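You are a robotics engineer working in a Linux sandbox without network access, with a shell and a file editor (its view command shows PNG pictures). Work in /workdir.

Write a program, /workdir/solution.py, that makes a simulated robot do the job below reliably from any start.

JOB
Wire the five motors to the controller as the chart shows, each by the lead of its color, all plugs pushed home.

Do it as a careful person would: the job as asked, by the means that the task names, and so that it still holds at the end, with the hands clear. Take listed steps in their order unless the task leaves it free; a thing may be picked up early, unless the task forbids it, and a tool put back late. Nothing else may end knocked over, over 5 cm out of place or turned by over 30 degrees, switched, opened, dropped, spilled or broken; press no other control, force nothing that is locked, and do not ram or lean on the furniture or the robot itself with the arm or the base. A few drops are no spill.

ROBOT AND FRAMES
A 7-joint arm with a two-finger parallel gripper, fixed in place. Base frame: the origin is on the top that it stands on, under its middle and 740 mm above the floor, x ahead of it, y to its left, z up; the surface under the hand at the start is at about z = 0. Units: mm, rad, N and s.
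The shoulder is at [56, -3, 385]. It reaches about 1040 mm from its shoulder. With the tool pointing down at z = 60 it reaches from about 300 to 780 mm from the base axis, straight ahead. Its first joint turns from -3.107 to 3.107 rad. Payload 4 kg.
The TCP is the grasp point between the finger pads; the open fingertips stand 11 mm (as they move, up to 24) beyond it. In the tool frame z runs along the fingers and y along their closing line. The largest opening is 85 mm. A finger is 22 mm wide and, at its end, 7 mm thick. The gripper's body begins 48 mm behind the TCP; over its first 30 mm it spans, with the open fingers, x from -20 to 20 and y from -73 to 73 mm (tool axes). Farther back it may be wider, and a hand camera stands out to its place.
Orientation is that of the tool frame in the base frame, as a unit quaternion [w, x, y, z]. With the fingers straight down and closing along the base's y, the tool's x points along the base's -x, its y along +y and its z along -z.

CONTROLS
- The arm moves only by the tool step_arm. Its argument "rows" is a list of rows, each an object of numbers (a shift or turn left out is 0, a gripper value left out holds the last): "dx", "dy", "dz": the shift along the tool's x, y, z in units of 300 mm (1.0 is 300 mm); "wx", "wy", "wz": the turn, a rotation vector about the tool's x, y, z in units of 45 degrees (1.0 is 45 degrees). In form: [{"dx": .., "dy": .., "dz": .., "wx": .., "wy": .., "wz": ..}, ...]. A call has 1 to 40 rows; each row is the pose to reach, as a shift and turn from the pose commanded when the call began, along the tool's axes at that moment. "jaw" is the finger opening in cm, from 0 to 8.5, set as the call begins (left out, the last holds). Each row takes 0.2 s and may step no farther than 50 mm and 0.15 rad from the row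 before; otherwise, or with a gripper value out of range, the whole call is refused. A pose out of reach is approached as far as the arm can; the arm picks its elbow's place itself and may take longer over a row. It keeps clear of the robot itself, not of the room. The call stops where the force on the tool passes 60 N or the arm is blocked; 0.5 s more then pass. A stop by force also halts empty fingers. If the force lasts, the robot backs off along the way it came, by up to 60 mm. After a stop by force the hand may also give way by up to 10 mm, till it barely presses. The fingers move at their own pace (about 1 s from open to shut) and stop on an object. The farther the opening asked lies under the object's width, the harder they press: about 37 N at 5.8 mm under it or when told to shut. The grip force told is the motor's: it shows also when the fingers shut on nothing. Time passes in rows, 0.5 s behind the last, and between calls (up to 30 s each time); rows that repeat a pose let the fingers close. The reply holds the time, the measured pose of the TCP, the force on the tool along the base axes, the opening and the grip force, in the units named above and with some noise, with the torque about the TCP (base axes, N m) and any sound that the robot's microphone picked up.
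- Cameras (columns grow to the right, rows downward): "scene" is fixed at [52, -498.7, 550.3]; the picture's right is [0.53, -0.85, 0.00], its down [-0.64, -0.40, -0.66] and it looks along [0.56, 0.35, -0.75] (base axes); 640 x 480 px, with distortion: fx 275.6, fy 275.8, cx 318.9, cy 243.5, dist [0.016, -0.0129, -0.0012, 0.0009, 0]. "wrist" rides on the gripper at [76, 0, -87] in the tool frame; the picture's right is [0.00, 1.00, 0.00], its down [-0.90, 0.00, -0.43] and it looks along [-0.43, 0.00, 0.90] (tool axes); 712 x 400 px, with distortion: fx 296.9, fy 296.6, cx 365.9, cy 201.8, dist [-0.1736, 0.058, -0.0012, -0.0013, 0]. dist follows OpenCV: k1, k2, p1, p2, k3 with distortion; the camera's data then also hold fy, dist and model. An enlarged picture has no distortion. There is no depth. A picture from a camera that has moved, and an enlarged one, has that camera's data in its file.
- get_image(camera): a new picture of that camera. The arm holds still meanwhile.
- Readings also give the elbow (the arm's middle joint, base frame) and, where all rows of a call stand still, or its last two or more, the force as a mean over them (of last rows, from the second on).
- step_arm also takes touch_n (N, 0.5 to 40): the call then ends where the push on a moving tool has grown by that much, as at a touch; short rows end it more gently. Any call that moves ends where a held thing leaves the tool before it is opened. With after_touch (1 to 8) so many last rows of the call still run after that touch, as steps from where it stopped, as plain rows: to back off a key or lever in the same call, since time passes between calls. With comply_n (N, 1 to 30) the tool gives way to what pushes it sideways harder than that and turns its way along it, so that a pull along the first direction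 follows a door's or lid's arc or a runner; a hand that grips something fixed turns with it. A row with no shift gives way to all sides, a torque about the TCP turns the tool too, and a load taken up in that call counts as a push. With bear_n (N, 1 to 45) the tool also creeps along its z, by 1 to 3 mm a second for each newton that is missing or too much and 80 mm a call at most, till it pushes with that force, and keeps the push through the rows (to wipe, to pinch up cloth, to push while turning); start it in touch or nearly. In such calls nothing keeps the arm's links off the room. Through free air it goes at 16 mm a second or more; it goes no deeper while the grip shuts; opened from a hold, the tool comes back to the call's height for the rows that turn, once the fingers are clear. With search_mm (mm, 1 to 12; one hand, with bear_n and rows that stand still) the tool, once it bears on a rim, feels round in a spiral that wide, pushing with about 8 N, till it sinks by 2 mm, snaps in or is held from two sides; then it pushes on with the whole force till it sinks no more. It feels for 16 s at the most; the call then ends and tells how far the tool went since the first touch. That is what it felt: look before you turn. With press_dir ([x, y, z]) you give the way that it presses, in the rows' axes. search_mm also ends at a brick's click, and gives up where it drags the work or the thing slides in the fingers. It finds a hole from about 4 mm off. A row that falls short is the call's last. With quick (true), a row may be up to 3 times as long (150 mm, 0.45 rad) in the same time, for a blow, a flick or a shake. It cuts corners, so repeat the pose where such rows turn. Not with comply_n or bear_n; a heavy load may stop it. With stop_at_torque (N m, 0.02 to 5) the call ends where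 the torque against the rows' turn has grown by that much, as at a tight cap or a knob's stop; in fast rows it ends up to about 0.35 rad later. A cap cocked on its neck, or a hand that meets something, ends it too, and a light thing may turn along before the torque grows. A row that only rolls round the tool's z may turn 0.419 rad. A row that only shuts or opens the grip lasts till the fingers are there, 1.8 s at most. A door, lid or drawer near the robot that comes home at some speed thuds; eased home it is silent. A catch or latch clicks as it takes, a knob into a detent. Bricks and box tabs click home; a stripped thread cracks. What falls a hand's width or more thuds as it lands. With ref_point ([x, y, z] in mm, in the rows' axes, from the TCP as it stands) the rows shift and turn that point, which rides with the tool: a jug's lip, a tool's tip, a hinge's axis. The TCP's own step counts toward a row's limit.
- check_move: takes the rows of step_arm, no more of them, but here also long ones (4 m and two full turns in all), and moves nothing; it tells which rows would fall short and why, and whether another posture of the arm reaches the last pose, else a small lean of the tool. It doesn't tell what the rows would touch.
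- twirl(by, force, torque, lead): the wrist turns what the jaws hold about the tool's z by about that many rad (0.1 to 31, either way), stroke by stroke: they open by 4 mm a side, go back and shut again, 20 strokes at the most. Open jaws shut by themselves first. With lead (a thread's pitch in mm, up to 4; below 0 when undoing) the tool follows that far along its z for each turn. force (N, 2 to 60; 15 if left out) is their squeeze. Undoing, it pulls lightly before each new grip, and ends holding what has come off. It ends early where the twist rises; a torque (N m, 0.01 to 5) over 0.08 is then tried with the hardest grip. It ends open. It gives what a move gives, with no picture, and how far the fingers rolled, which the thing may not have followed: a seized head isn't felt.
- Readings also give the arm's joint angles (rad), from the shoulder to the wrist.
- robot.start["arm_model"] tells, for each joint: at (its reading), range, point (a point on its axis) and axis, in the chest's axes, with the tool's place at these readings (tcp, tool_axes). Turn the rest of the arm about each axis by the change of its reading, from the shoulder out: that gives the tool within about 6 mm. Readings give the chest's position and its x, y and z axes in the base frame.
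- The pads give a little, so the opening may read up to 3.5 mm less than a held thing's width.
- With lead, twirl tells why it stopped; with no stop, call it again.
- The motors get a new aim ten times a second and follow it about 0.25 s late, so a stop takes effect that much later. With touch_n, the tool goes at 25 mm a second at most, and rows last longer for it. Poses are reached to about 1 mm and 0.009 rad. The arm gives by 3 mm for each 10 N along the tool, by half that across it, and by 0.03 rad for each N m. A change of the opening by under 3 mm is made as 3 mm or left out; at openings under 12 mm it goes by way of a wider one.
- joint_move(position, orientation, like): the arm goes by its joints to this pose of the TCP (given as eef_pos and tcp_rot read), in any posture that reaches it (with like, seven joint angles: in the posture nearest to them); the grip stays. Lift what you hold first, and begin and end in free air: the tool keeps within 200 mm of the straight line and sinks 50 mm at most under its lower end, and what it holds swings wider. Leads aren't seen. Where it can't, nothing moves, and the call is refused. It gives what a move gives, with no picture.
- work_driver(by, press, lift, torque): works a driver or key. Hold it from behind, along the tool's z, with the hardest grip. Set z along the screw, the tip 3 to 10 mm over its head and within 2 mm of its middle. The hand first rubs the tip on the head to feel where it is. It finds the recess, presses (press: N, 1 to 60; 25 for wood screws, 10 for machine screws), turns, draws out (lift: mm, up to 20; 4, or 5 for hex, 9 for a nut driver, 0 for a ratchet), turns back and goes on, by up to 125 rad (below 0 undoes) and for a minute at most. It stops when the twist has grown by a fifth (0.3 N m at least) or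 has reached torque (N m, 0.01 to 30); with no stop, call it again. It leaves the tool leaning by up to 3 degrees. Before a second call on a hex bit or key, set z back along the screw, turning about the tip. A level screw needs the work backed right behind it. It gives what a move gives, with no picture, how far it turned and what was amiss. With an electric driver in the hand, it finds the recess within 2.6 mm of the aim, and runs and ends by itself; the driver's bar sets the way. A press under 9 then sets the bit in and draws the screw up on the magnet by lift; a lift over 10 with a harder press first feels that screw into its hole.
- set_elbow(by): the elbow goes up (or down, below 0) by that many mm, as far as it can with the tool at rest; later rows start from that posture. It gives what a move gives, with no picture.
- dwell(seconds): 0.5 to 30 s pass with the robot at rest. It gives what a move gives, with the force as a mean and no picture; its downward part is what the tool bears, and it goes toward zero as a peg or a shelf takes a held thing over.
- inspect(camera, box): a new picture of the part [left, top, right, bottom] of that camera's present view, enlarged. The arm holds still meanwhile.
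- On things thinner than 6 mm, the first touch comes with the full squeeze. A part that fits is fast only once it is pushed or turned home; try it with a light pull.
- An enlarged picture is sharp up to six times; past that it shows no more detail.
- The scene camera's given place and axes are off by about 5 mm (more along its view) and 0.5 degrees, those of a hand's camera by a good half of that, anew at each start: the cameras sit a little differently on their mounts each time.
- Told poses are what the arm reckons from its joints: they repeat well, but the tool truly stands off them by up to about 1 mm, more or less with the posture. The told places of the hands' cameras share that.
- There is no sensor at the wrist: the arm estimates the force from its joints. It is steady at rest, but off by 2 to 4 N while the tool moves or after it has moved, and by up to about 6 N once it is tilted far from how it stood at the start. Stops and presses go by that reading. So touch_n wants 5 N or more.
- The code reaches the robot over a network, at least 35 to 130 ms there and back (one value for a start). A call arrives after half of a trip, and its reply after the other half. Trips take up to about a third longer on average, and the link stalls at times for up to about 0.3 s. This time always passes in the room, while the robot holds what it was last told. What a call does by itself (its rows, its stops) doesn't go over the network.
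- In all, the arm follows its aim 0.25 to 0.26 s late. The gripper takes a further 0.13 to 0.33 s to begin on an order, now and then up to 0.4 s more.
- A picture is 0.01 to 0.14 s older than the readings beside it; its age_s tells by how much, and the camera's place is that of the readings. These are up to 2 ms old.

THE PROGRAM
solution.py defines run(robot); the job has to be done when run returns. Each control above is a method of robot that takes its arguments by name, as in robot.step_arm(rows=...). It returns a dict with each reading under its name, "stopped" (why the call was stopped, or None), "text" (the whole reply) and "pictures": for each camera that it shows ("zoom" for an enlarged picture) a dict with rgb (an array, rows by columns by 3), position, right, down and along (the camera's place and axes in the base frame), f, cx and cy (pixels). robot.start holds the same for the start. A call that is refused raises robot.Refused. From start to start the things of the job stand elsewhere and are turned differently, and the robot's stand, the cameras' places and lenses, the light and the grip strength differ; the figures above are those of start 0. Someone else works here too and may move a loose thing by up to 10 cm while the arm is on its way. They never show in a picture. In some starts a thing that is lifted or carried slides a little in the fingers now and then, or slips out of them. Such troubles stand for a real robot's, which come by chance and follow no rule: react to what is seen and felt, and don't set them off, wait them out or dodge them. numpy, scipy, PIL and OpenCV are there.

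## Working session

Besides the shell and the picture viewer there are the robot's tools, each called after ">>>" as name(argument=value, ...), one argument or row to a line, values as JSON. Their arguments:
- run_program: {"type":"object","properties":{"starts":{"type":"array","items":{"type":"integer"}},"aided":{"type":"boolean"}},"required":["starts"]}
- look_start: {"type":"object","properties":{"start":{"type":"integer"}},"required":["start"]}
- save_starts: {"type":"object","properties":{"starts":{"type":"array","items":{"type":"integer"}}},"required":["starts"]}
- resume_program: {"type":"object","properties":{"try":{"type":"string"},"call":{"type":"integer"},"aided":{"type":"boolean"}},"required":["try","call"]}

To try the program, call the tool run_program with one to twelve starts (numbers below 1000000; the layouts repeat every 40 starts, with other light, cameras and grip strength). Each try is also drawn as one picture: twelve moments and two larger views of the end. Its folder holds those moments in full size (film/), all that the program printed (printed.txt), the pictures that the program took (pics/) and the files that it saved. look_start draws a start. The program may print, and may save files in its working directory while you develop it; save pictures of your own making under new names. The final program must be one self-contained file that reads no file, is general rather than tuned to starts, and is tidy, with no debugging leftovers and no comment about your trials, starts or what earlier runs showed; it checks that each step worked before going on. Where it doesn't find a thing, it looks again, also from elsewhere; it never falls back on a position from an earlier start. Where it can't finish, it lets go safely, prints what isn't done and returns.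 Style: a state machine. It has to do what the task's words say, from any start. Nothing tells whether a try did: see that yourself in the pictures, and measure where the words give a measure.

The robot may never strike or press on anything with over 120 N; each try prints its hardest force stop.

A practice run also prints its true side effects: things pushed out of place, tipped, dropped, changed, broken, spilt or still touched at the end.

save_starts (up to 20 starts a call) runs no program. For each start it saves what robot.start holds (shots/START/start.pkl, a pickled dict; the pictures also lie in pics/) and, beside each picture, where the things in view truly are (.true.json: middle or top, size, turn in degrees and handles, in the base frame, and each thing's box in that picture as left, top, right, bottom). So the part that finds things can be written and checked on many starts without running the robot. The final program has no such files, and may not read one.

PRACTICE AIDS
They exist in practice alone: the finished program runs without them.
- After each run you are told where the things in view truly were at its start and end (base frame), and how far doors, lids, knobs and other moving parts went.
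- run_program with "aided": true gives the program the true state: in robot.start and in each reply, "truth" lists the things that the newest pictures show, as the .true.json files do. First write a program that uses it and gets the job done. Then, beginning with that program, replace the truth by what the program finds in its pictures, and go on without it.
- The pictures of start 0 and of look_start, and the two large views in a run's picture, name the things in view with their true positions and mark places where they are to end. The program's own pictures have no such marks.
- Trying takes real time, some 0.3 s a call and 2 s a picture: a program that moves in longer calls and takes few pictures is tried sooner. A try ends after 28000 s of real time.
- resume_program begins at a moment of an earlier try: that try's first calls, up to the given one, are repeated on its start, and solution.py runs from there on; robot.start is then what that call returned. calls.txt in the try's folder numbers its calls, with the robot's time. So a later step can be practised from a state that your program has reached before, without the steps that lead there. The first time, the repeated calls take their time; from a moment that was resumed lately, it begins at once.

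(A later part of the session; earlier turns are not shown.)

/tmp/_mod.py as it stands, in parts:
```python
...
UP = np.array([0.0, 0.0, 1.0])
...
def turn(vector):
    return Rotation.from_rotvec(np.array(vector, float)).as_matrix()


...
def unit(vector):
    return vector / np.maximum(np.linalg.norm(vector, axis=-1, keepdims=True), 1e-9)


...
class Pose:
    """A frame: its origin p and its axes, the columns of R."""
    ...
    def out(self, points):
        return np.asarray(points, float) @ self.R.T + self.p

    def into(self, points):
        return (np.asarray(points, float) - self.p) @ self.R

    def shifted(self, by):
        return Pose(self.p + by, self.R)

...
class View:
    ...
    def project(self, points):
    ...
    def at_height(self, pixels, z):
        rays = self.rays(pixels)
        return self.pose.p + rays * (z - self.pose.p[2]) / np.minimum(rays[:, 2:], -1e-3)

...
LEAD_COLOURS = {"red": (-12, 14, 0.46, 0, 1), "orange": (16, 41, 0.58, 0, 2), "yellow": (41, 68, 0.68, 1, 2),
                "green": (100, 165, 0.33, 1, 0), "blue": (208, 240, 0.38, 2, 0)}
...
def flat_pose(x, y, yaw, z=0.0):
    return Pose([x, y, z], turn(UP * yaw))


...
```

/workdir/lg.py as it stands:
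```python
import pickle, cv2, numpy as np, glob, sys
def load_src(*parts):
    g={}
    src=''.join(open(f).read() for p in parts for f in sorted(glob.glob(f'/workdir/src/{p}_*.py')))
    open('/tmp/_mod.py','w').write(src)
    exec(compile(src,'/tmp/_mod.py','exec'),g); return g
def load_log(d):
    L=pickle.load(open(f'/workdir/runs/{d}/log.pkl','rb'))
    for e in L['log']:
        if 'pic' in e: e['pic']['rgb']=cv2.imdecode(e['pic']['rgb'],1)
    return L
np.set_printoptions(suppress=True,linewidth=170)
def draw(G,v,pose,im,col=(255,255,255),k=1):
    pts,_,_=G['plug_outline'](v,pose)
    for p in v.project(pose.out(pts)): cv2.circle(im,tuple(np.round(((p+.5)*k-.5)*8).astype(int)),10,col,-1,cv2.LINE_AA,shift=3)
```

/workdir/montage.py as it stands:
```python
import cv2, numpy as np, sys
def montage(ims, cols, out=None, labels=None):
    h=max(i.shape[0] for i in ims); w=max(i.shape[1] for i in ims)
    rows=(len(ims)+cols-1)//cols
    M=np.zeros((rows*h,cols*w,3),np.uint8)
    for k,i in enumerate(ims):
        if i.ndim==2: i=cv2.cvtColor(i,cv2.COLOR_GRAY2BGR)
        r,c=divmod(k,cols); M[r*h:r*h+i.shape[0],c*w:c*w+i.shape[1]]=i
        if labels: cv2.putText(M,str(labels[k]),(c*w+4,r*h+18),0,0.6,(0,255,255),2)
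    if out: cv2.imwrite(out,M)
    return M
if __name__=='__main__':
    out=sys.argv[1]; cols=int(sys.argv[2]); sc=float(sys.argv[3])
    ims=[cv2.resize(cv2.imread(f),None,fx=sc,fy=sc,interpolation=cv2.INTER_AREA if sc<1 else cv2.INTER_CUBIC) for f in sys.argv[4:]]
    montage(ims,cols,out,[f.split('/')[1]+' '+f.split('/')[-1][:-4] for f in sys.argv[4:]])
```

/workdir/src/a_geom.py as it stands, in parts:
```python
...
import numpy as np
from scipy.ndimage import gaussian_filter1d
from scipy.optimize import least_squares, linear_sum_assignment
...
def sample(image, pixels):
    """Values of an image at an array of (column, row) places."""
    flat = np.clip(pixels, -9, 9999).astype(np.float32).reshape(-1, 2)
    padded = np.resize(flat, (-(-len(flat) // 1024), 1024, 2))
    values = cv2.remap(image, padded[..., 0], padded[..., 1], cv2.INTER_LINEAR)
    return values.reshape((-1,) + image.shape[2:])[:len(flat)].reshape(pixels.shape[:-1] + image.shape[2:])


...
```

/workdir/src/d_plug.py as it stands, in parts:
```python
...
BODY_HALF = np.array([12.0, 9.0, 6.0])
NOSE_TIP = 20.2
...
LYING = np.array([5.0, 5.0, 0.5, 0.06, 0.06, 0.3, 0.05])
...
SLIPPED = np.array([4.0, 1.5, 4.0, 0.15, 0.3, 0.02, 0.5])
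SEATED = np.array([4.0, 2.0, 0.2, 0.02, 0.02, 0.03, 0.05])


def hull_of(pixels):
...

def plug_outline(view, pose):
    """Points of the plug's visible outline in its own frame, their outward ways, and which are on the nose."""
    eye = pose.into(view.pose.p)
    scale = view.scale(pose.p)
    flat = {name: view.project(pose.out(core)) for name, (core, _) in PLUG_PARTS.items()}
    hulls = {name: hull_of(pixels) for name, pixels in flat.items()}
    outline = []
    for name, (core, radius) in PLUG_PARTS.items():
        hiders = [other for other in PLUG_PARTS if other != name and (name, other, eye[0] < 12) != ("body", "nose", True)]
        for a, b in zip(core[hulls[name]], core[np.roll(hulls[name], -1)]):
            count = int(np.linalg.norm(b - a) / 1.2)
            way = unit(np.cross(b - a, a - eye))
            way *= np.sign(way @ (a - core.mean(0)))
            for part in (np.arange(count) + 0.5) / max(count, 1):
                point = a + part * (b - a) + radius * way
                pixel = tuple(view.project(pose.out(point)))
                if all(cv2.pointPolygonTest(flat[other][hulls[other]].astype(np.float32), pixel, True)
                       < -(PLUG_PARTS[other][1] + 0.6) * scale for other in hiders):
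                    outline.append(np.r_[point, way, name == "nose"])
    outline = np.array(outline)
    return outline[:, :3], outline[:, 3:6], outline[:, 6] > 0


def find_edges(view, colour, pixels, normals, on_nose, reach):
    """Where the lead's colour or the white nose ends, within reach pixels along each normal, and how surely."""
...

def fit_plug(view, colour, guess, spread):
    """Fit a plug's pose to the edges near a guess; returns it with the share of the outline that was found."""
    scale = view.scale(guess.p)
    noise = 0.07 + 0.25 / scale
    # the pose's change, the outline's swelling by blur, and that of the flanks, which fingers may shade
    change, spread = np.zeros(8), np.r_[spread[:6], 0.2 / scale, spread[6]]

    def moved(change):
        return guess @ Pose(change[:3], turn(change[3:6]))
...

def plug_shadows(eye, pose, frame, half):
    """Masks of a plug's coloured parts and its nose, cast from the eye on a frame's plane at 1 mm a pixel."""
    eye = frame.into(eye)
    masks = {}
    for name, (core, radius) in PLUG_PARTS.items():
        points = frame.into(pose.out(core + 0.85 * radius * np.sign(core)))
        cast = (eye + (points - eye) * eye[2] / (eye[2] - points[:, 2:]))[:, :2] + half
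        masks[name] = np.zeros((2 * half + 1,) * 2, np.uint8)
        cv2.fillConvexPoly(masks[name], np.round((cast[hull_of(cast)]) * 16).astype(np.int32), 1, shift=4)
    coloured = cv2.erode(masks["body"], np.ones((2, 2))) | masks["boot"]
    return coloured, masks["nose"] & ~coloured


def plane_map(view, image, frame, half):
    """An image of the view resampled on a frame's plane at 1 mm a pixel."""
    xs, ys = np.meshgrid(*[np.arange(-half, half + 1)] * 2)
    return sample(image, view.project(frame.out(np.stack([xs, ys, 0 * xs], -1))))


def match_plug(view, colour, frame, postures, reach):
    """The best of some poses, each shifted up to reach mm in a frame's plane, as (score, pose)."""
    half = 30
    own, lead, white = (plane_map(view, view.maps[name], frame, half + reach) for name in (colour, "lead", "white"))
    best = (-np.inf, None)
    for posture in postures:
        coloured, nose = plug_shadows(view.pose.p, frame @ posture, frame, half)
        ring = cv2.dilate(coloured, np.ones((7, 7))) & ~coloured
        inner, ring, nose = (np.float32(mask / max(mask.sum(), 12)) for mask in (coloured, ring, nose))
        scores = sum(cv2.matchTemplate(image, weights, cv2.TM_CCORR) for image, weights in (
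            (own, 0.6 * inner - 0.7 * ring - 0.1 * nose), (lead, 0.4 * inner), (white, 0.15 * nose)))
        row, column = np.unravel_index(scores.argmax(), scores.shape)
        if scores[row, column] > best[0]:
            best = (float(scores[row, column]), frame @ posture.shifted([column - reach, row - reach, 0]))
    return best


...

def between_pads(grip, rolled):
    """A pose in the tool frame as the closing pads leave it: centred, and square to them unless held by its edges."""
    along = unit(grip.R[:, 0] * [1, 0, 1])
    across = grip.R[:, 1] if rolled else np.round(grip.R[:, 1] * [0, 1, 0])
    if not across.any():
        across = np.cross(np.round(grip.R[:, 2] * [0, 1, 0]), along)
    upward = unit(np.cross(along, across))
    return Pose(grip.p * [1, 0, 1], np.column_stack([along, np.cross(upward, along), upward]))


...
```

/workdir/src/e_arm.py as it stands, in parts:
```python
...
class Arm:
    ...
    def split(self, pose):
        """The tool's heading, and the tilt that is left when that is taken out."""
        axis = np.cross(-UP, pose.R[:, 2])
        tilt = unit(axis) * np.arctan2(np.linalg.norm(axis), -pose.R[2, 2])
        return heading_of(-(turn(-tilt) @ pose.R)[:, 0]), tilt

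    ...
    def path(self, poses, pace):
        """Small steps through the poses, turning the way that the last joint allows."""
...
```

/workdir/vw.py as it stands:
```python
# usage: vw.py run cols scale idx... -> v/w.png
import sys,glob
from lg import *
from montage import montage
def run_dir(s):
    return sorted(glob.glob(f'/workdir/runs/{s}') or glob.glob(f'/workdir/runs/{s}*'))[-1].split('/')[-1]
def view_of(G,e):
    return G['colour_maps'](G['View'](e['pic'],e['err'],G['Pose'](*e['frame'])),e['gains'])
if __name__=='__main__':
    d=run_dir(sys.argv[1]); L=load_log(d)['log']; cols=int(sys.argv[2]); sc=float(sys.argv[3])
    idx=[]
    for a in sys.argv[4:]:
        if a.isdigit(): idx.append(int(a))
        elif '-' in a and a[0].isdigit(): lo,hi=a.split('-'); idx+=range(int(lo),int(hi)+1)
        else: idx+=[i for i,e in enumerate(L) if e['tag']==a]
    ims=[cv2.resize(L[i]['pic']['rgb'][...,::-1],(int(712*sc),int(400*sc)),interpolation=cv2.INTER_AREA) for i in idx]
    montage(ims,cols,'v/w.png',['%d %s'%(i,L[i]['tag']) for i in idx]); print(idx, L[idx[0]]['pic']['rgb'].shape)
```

```bash
cd /workdir; mkdir -p old; cp -r src old/src_012; cp dev_job.py old/dev_job_012.py
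python - <<'EOF'
import re
s=open('src/d_plug.py').read()
a=s.index('def fit_plug'); b=s.index('def plug_shadows')
s=s[:a]+'''def fit_plug(views, colour, guess, spread, front=NOSE_TIP + 1):
    """Fit a plug's pose to the edges near a guess, leaving out its outline ahead of x = front.

    Returns the pose and the share of the outline that was found."""
    scale = views[0].scale(guess.p)
    noise = 0.07 + 0.25 / scale
    # the pose's change, the outline's swelling by blur, and that of the flanks, which fingers may shade
    change, spread = np.zeros(8), np.r_[spread[:6], 0.2 / scale, spread[6]]

    def moved(change):
        return guess @ Pose(change[:3], turn(change[3:6]))

    def sighting(view, pose, reach):
        points, ways, on_nose = plug_outline(view, pose, front)
        on_flank = (np.abs(ways[:, 1]) > 0.7) & (np.abs(points[:, 0]) < BODY_HALF[0])
        pixels = view.project(pose.out(points))
        normals = unit(view.project(pose.out(points + 0.1 * ways)) - pixels)
        edges, weights = find_edges(view, colour, pixels, normals, on_nose, max(reach * scale, 2.0))
        return (view, points, edges, normals), np.array([weights, on_flank, on_nose])

    def misses(change):
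        pose = moved(change)
        gaps = [((view.project(pose.out(points)) - edges) * normals).sum(1) for view, points, edges, normals in sights]
        return np.concatenate(gaps) / scale + change[6] + change[7] * on_flank

    for reach in (2.5, 1.6, 1.0, 0.7, 0.7):
        sights, marks = zip(*(sighting(view, moved(change), reach) for view in views))
        weights, on_flank, on_nose = np.hstack(marks)
        doubt = noise + spread[7] * on_flank
        for _ in range(4):
            miss = misses(change)
            trust = weights / doubt / np.sqrt(3 + 3 * (miss / (0.25 * (reach - 0.6) + doubt)) ** 2)
            slope = np.column_stack([(misses(change + step) - miss) / 1e-4 for step in np.eye(8) * 1e-4])
            change -= np.linalg.lstsq(np.r_[slope * trust[:, None], np.diag(1 / spread)],
                                      np.r_[miss * trust, change / spread], rcond=None)[0]
    found = weights * (np.abs(misses(change)) < 2 * noise + doubt)
    return moved(change), float(np.average(found, weights=1 - 0.6 * on_flank - 0.3 * on_nose))


'''+s[b:]
s=s.replace('def plug_outline(view, pose):','def plug_outline(view, pose, front):')
s=s.replace('''    outline = np.array(outline)
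''','''    outline = np.array([entry for entry in outline if entry[0] < front])
''')
a=s.index('def match_plug'); b=s.index('def between_pads')
s=s[:a]+'''def match_plug(views, colour, frame, postures, reach):
    """The best of some poses, each shifted up to reach mm in a frame's plane, as (score, pose)."""
    half = 30
    planes = [[plane_map(view, view.maps[name], frame, half + reach) for name in (colour, "lead", "white")]
              for view in views]
    best = (-np.inf, None)
    for posture in postures:
        scores = 0
        for view, (own, lead, white) in zip(views, planes):
            coloured, nose = plug_shadows(view.pose.p, frame @ posture, frame, half)
            ring = cv2.dilate(coloured, np.ones((7, 7))) & ~coloured
            inner, ring, nose = (np.float32(mask / max(mask.sum(), 12)) for mask in (coloured, ring, nose))
            scores += sum(cv2.matchTemplate(image, weights / len(views), cv2.TM_CCORR) for image, weights in (
                (own, 0.6 * inner - 0.7 * ring - 0.1 * nose), (lead, 0.4 * inner), (white, 0.15 * nose)))
        row, column = np.unravel_index(scores.argmax(), scores.shape)
        if scores[row, column] > best[0]:
            best = (float(scores[row, column]), frame @ posture.shifted([column - reach, row - reach, 0]))
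    return best


def rolled(pose, angle):
    return pose @ Pose(np.zeros(3), turn([angle, 0, 0]))


def lying_plug(view, colour, spot):
    """A plug lying flat near a spot in a picture from well above, as (score, pose)."""
    score, pose = match_plug([view], colour, flat_pose(*spot[:2], 0, BODY_HALF[2]), ALL_HEADINGS, 7)
    if score < 0.5:
        return 0.0, pose
    pose, found = fit_plug([view], colour, pose, LYING)
    return score * (0.5 + found / 2), pose


def resting_plug(views, colour, spot):
    """A plug near a spot, at any height and on any side, from several close pictures, as (score, pose)."""
    score, start = max((match_plug(views, colour, flat_pose(*spot[:2], 0, z), ALL_HEADINGS, 14)
                        for z in (6, 12, 19, 27, 36)), key=lambda item: item[0])
    if score < 0.45:
        return 0.0, start
    pose, found = fit_plug(views, colour, start, RESTING)
    if found < 0.85:
        turns = [Pose(np.zeros(3), turn(UP * angle)) for angle in (-0.26, 0, 0.26, np.pi)]
        for roll in (-0.6, 0.6, np.pi / 2):
            _, guess = match_plug(views, colour, start, [rolled(posture, roll) for posture in turns], 5)
            other, share = fit_plug(views, colour, guess, RESTING)
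            if share > found + 0.02:
                pose, found = other, share
    return found, pose if pose.R[2, 2] > 0 else rolled(pose, np.pi)


def held_plug(view, colour, guess):
    """The pose of the plug between the fingers and the share of its outline found; it may have slid or tipped."""
    pose, found = fit_plug([view], colour, guess, HELD)
    if found < 0.68:
        for pitch in (0, -0.2, 0.2):
            _, start = match_plug([view], colour, guess, [Pose(np.zeros(3), turn([0, pitch, 0]))], 12)
            other, share = fit_plug([view], colour, start, SLIPPED)
            if share > found + 0.08:
                pose, found = other, share
    return pose, found


'''+s[b:]
s=s.replace('''HELD = ''','''RESTING = np.array([5.0, 5.0, 5.0, 0.4, 0.25, 0.3, 0.05])
HELD = ''').replace('''SEATED = np.array([4.0, 2.0, 0.2, 0.02, 0.02, 0.03, 0.05])
''','''SEATED = np.array([4.0, 2.0, 0.2, 0.02, 0.02, 0.03, 0.05])
ALL_HEADINGS = [flat_pose(0, 0, heading) for heading in np.arange(24) * np.pi / 12]
''')
open('src/d_plug.py','w').write(s)
EOF
sed -i "s/G\['plug_outline'\](v,pose)/G['plug_outline'](v,pose,99)/" lg.py
cat > t_3d.py <<'EOF'
from vw import *
import time,re
G=load_src('a','b','c','d'); Pose=G['Pose']
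def triples(r):
    L=load_log(r)['log']; S=[i for i,e in enumerate(L) if e['tag']=='look_closely']
    return L,[S[i:i+3] for i in range(0,len(S),3)]
def true_plugs(e,colour):
    fr=Pose(*e['frame']); o=[]
    for th in e['truth']['things'] if isinstance(e['truth'],dict) else e['truth']:
        if th['name']==colour+' plug': o.append((fr.into(th['centre']),np.degrees(G['wrap'](np.radians(th['yaw']+90)-G['heading_of'](fr.R[:,0]))),th['foot_top_z'],th['tilt']))
    return o
if __name__=='__main__':
    res=[]
    for r in sys.argv[1:]:
        r=run_dir(r); L,T=triples(r)
        for t in T:
            vs=[view_of(G,L[i]) for i in t]; c=L[t[0]]['colour']
            spot=vs[0].at_height([[356,200]],6)[0]
            tp=true_plugs(L[t[0]],c)
            if not tp: continue
            p,hd,zz,tilt=min(tp,key=lambda x:np.linalg.norm(x[0]-spot))
            if np.linalg.norm(p[:2]-spot[:2])>18: spot=p+[3,3,0]
            t0=time.time(); f,pose=G['resting_plug'](vs,c,spot); dt=time.time()-t0
            p,hd,zz,tilt=min(tp,key=lambda x:np.linalg.norm(x[0]-pose.p))
            e=pose.p-p; dh=np.degrees(G['wrap'](G['heading_of'](pose.R[:,0])-np.radians(hd))); roll=np.degrees(np.arctan2(pose.R[2,1],pose.R[2,2])); pit=np.degrees(np.arcsin(pose.R[2,0]))
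            res.append([*e,dh,roll,pit,f,dt,zz[1]])
            if zz[1]>13 or f<0.8 or np.abs(e).max()>2 or abs(roll)>4: print(r[4:],t[0],c,'f%.2f'%f,'err',e.round(1),'dh %.0f roll %.0f pitch %.0f'%(dh,roll,pit),'true z',zz,tilt)
    res=np.array(res); fl=res[(res[:,8]<=12)&(res[:,6]>0.8)]; print(len(res),len(fl),fl.mean(0).round(2),fl.std(0).round(2))
EOF
time python t_3d.py 012_start6 012_start9 012_start16 012_start14
```

```text
start6 47 red f0.83 err [ 0.2  0.3 -1.5] dh 3 roll 23 pitch -7 true z [-1.0, 22.0] 83
start6 53 red f0.84 err [-0.4  0.1 -0.3] dh 0 roll -1 pitch -4 true z [0.0, 14.0] 87
start6 91 yellow f0.89 err [-1.7  0.2 -1.2] dh 0 roll -1 pitch -3 true z [0.0, 14.0] 87
start6 103 orange f0.68 err [ 0.1  0.6 -0.2] dh 0 roll 2 pitch 12 true z [14.0, 35.0] 102
start6 118 orange f0.93 err [-0.2  0.3 -1. ] dh 0 roll -0 pitch -8 true z [-1.0, 16.0] 83
start6 124 orange f0.78 err [-0.4 -0.   0.2] dh -180 roll 57 pitch 0 true z [0.0, 22.0] 90
start9 18 red f0.90 err [-0.3  0.7 -0.1] dh 2 roll 21 pitch -4 true z [0.0, 20.0] 86
start9 24 red f0.98 err [-0.2  0.8 -0.6] dh 1 roll -0 pitch -3 true z [0.0, 14.0] 87
start9 84 yellow f0.93 err [-0.1  0.3  0.6] dh 0 roll -0 pitch -11 true z [-1.0, 18.0] 79
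start9 91 yellow f0.96 err [-0.6  1.   0.6] dh 0 roll 2 pitch -7 true z [-1.0, 16.0] 84
start9 100 yellow f0.95 err [-1.3 -0.1  0.1] dh -1 roll -7 pitch -4 true z [0.0, 16.0] 87
start9 112 blue f0.93 err [-0.7  0.8  0.6] dh 0 roll -1 pitch 10 true z [21.0, 40.0] 100
start16 27 red f0.99 err [ 0.6 -0.3 -0.6] dh 0 roll 5 pitch -3 true z [0.0, 16.0] 87
start16 64 yellow f0.95 err [-0.1 -1.5 -0.1] dh -1 roll -7 pitch -4 true z [0.0, 17.0] 86
start16 74 orange f0.75 err [-0.4 -0.3  0.1] dh -0 roll 1 pitch -0 true z [0.0, 12.0] 90
start16 83 orange f0.93 err [-0.4 -1.2 -0.2] dh 0 roll 2 pitch -5 true z [0.0, 16.0] 86
start16 101 orange f0.74 err [-0.2 -0.8  0.1] dh 0 roll -1 pitch -9 true z [-1.0, 17.0] 82
start16 110 orange f0.86 err [-0.  -0.8 -0.8] dh 4 roll 9 pitch -24 true z [-3.0, 27.0] 65
start16 116 orange f0.81 err [ 0.  -0.6 -0.9] dh 3 roll 5 pitch -26 true z [-3.0, 27.0] 65
start16 122 orange f0.86 err [ 0.1 -0.6 -1. ] dh 3 roll 7 pitch -25 true z [-3.0, 27.0] 65
start14 80 red f0.91 err [-0.6  0.6  0.2] dh 180 roll 1 pitch -10 true z [-1.0, 18.0] 80
start14 87 red f0.91 err [-0.7  0.9  0.2] dh 180 roll 1 pitch -7 true z [-1.0, 16.0] 84
start14 96 orange f0.87 err [ 0.1  0.7 -0.1] dh 180 roll 82 pitch 0 true z [0.0, 20.0] 90
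start14 99 orange f0.94 err [-0.4  1.2 -0.8] dh -179 roll 3 pitch -23 true z [-3.0, 24.0] 68
start14 109 orange f0.97 err [ 0.2  0.4 -0.8] dh -171 roll 20 pitch -24 true z [-3.0, 30.0] 66
start14 115 orange f0.90 err [-0.1  1.2 -0.2] dh -0 roll -23 pitch -1 true z [0.0, 18.0] 90
start14 122 orange f0.82 err [-0.8  0.8  0.7] dh 0 roll -25 pitch -0 true z [0.0, 19.0] 90
57 29 [-0.32  0.5  -0.11 12.32  0.47 -0.04  0.94  1.04 12.  ] [ 0.5   0.47  0.29 45.49  1.05  0.36  0.05  0.21  0.  ]
real	1m11.765s
user	1m11.342s
sys	0m0.470s
```

```bash
cd /workdir; cat >> src/d_plug.py <<'EOF'


def cord_points(views, centre):
    """For each colour, the points near a centre that all pictures show on a cord's middle line or a plug."""
    span, heights = np.arange(-76, 77, 1.5), np.arange(-1, 58, 1.5)
    cells = np.stack(np.meshgrid(centre[0] + span, centre[1] + span, heights, indexing="ij"), -1)
    pixels = [view.project(cells) for view in views]
    hidden = [0.6 * sample(view.maps["lead"], places) for view, places in zip(views, pixels)]
    points = {}
    for colour in LEAD_COLOURS:
        shown = [sample(cv2.GaussianBlur(view.maps[colour], (0, 0), view.scale(centre)), places)
                 for view, places in zip(views, pixels)]
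        solid = np.sort(shown, axis=0)[1] * np.maximum(shown, hidden).prod(0)
        solid = gaussian_filter1d(solid, 1.5, axis=2, mode="nearest")
        points[colour] = cells[(solid > 0.2) & (solid >= maximum_filter1d(solid, 9, axis=2))]
    return points
EOF
sed -i 's/from scipy.ndimage import gaussian_filter1d/from scipy.ndimage import gaussian_filter1d, maximum_filter1d/' src/a_geom.py
cat > t_cl.py <<'EOF'
from t_3d import *
COL=dict(red=(0,0,255),green=(0,200,0),blue=(255,80,0),yellow=(0,220,220),orange=(0,140,255))
ims=[];lab=[]
for a in sys.argv[1:]:
    r,idx=a.split(':'); L=load_log(run_dir(r))['log']
    for i in map(int,idx.split(',')):
        vs=[view_of(G,L[k]) for k in (i,i+1,i+2)]; c=L[i]['colour']; spot=vs[0].at_height([[356,200]],6)[0]
        f,pose=G['resting_plug'](vs,c,spot); t0=time.time(); pts=G['cord_points'](vs,pose.p); dt=time.time()-t0
        im=vs[1].rgb[...,::-1].copy(); draw(G,vs[1],pose,im,(255,0,255)); ims.append(cv2.resize(im,(534,300)))
        top=np.full((300,300,3),255,np.uint8); hgt=top.copy()
        for k,P in pts.items():
            for p in P[np.argsort(P[:,2])]:
                q=(int(150+(p[0]-pose.p[0])*1.95),int(150-(p[1]-pose.p[1])*1.95))
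                cv2.circle(top,q,2,COL[k],-1); cv2.circle(hgt,q,2,[(0,0,0),(255,0,0),(0,180,0),(0,200,200),(0,0,255)][np.searchsorted([4,8,14,24],p[2])],-1)
        ims[-1]=np.hstack([ims[-1][:,117:417],top,hgt]); lab.append('%s %d %.2f %.1fs'%(r[4:],i,f,dt))
montage(ims,2,'v/w.png',lab)
EOF
python t_cl.py 012_start6:47,103,124 012_start9:84 012_start16:74,110 012_start14:80,109
```

```text
(no output)
```

View /workdir/v/w.png

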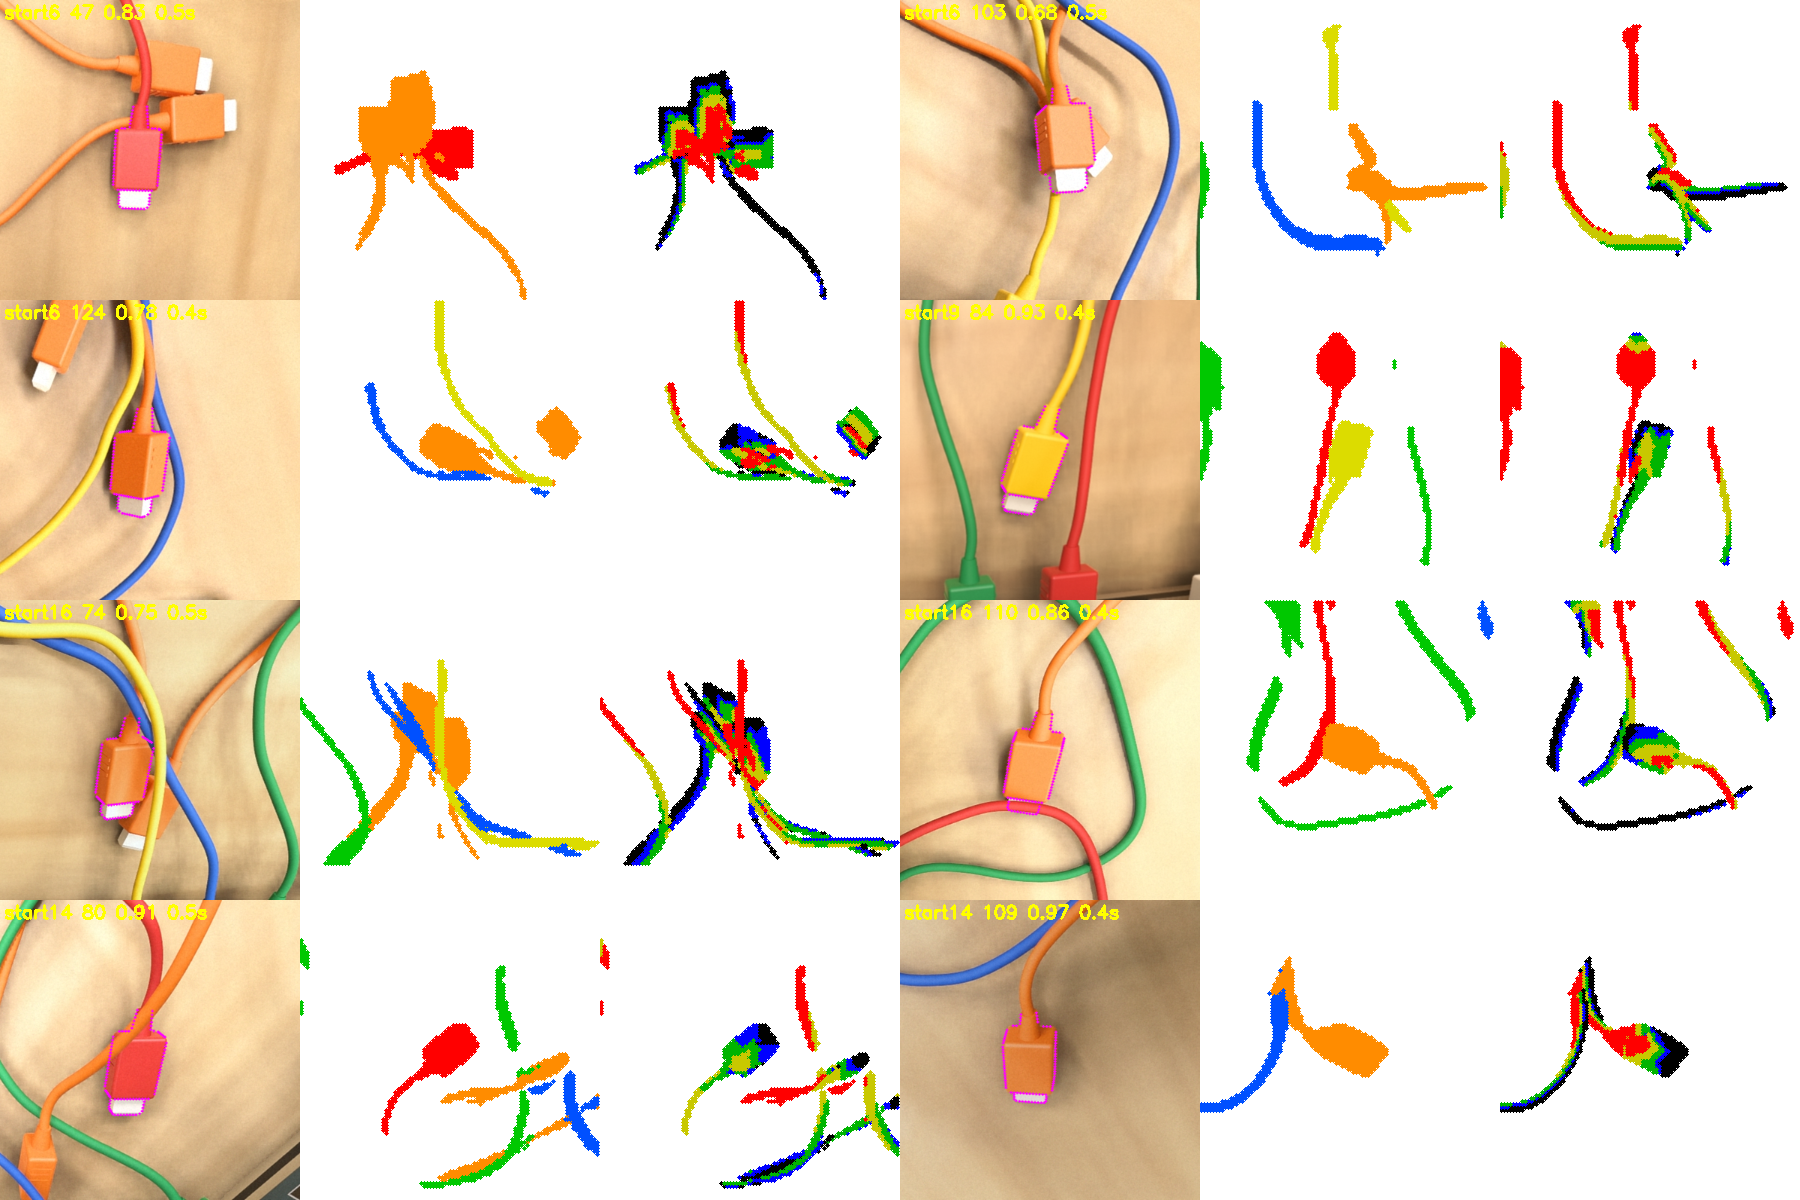

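```bash
cd /workdir; python - <<'EOF'
s=open('src/d_plug.py').read()
s=s.replace('''    hidden = [0.6 * sample(view.maps["lead"], places) for view, places in zip(views, pixels)]''','''    hidden = [0.6 * sample(view.maps["lead"], places) * (heights < 9) for view, places in zip(views, pixels)]''')
open('src/d_plug.py','w').write(s)
EOF
cat > t_seat.py <<'EOF'
from t_3d import *
import pickle,os
def seat_pose(s): return Pose(s-10.5*np.array([0,1,0]),G['turn'](G['UP']*np.pi/2))
if not os.path.exists('/tmp/seat.pkl') or len(sys.argv)>1:
    D=[]
    for d in sorted(glob.glob('runs/012_*')):
        L=load_log(d[5:])['log']
        for i,e in enumerate(L):
            if e['tag'] in('check_seat','press_home'): D.append((d[9:],i,e))
    pickle.dump(D,open('/tmp/seat.pkl','wb'))
D=pickle.load(open('/tmp/seat.pkl','rb')); R=[]
for r,i,e in D:
    s=e['socket']; c=e['seated'].get(s); 
    if c is None: continue
    v=view_of(G,e); seat=seat_pose(G['SOCKETS'][s]); tp=true_plugs(e,c)
    p=min(tp,key=lambda x:np.linalg.norm(x[0]-seat.p))[0] if tp else seat.p+99
    fits=[G['fit_plug']([v],c,seat.shifted([0,-g,0]),G['SEATED'],front=4.0) for g in (0,3,6)]
    pose,f=max(fits,key=lambda x:x[1]); o=seat.into(pose.p); t=seat.into(p)
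    R.append((s,-o[0],-t[0],f,o[1]))
    if abs(o[0]-t[0])>1.2 or f<0.7 or -t[0]>3.3 or -o[0]>2.5: print(r,i,s,c,'gap %.1f f %.2f side %.1f'%(-o[0],f,o[1]),'true',t.round(1))
R=np.array(R)
for s in range(10):
    m=R[(R[:,0]==s)&(R[:,2]<3.3)]
    print(s,len(m),'gap',m[:,1].mean().round(1),m[:,1].std().round(2),m[:,1].min().round(1),m[:,1].max().round(1),'true',m[:,2].mean().round(1),m[:,2].std().round(2),'f',m[:,3].min().round(2))
EOF
python t_seat.py 1
```

```text
start0 41 1 green gap 1.1 f 0.95 side 0.2 true [-2.6 -0.3 -0. ]
start0 52 8 yellow gap 1.5 f 0.95 side 0.6 true [-2.8  0.2 -1. ]
start0 61 3 yellow gap 1.2 f 0.91 side -0.1 true [-2.6 -0.7  1. ]
start0 70 2 blue gap 0.9 f 0.93 side 0.1 true [-2.6 -0.5  1. ]
start1 86 7 blue gap 4.5 f 0.14 side 1.1 true [ -8.5  -2.2 -27.1]
start1 87 7 blue gap 3.4 f 0.08 side 1.1 true [ -8.5  -2.2 -27.1]
start14 14 6 green gap 1.9 f 0.93 side 0.2 true [-3.1 -0.4 -0. ]
start14 23 1 green gap 1.4 f 0.96 side 0.3 true [-2.7 -0.4 -0. ]
start14 40 2 blue gap 1.1 f 0.90 side 0.5 true [-2.5 -0.4 -0. ]
start14 49 7 blue gap 0.5 f 0.91 side 0.7 true [-1.9 -0.4  1. ]
start14 73 5 red gap 1.9 f 0.90 side 0.1 true [-3.4 -0.4 -0. ]
start14 92 0 red gap 1.6 f 0.90 side 0.6 true [-2.9 -0.4 -0. ]
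start14 104 4 orange gap -0.0 f 0.00 side 0.0 true [18.8 -0.3 70. ]
start14 105 4 orange gap -0.0 f 0.00 side 0.0 true [19.8 -0.3 71. ]
start16 69 3 yellow gap 5.3 f 0.93 side 0.3 true [-5.2  0.2  2. ]
start19 14 9 orange gap 3.6 f 0.77 side -0.2 true [-5.4  0.4  0.9]
start2 23 1 green gap 1.1 f 0.95 side -0.4 true [-2.4 -0.6  0. ]
start3 24 1 green gap 1.2 f 0.95 side 0.2 true [-2.6 -0.6  0.1]
start3 33 9 orange gap -0.1 f 0.67 side 0.4 true [-1.7 -0.2  1.1]
start3 42 4 orange gap 0.8 f 0.90 side 0.0 true [-2.2 -1.2  1.1]
start3 51 2 blue gap 0.8 f 0.91 side 0.2 true [-2.5 -0.8  0.1]
start3 78 3 yellow gap 0.9 f 0.89 side 0.1 true [-2.3 -1.   1.1]
start3 108 0 red gap 1.2 f 0.88 side 0.4 true [-2.7 -0.4  1.1]
start5 14 6 green gap 0.6 f 0.95 side -0.4 true [-1.9 -0.7 -0. ]
start5 23 1 green gap 1.0 f 1.00 side -0.4 true [-2.7 -0.6 -0. ]
start5 35 5 red gap 3.0 f 0.01 side 1.4 true [-12.4 -18.3 -28. ]
start5 36 5 red gap -0.1 f 0.01 side 1.6 true [-12.4 -18.3 -28. ]
start5 48 4 orange gap 1.2 f 0.92 side -0.1 true [-3.1 -1.1 -0. ]
start5 59 9 orange gap 1.7 f 0.79 side -0.3 true [-4.1 -0.1  1. ]
start5 71 0 red gap 1.0 f 0.92 side -0.1 true [-2.6 -0.4  1. ]
start5 88 8 yellow gap 3.0 f 0.98 side 0.5 true [-5.3  0.   1. ]
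start5 89 8 yellow gap 1.6 f 0.97 side 0.3 true [-3.9 -0.   1. ]
start5 98 3 yellow gap 1.4 f 0.92 side -0.1 true [-3.  -0.9  1. ]
start6 25 6 green gap 0.6 f 0.97 side -0.5 true [-2.  -0.3  0. ]
start6 67 2 blue gap 4.0 f 0.91 side 0.5 true [-5.2  0.7  1. ]
start6 86 8 yellow gap 5.1 f 0.91 side 0.2 true [-6.5 -0.2  1. ]
start9 14 5 red gap 1.0 f 0.98 side -0.0 true [-2.3 -0.6  0. ]
start9 29 0 red gap 1.0 f 0.98 side 0.4 true [-2.3 -0.6  0. ]
start9 47 1 green gap 0.9 f 1.00 side -0.0 true [-2.3 -0.6  1. ]
start9 59 4 orange gap 0.9 f 0.95 side -0.1 true [-2.3 -0.6  0. ]
start9 105 3 yellow gap 1.0 f 0.90 side 0.1 true [-2.3 -0.6  0. ]
0 10 gap 1.2 0.23 0.9 1.6 true 1.9 0.77 f 0.88
1 12 gap 1.1 0.15 0.9 1.4 true 2.0 0.69 f 0.93
2 5 gap 1.0 0.15 0.8 1.2 true 2.2 0.6 f 0.89
3 8 gap 1.1 0.25 0.8 1.4 true 2.0 0.72 f 0.87
4 10 gap 0.8 0.46 -0.0 1.4 true -2.4 8.48 f 0.0
5 9 gap 1.0 0.62 0.1 2.0 true 1.5 0.87 f 0.87
6 11 gap 1.0 0.51 0.3 1.9 true 1.8 0.81 f 0.91
7 6 gap 1.0 0.51 0.4 1.8 true 1.9 0.72 f 0.88
8 7 gap 1.1 0.77 -0.1 2.2 true 1.8 0.91 f 0.92
9 5 gap 0.7 0.89 -0.4 2.0 true 1.9 0.82 f 0.67
```

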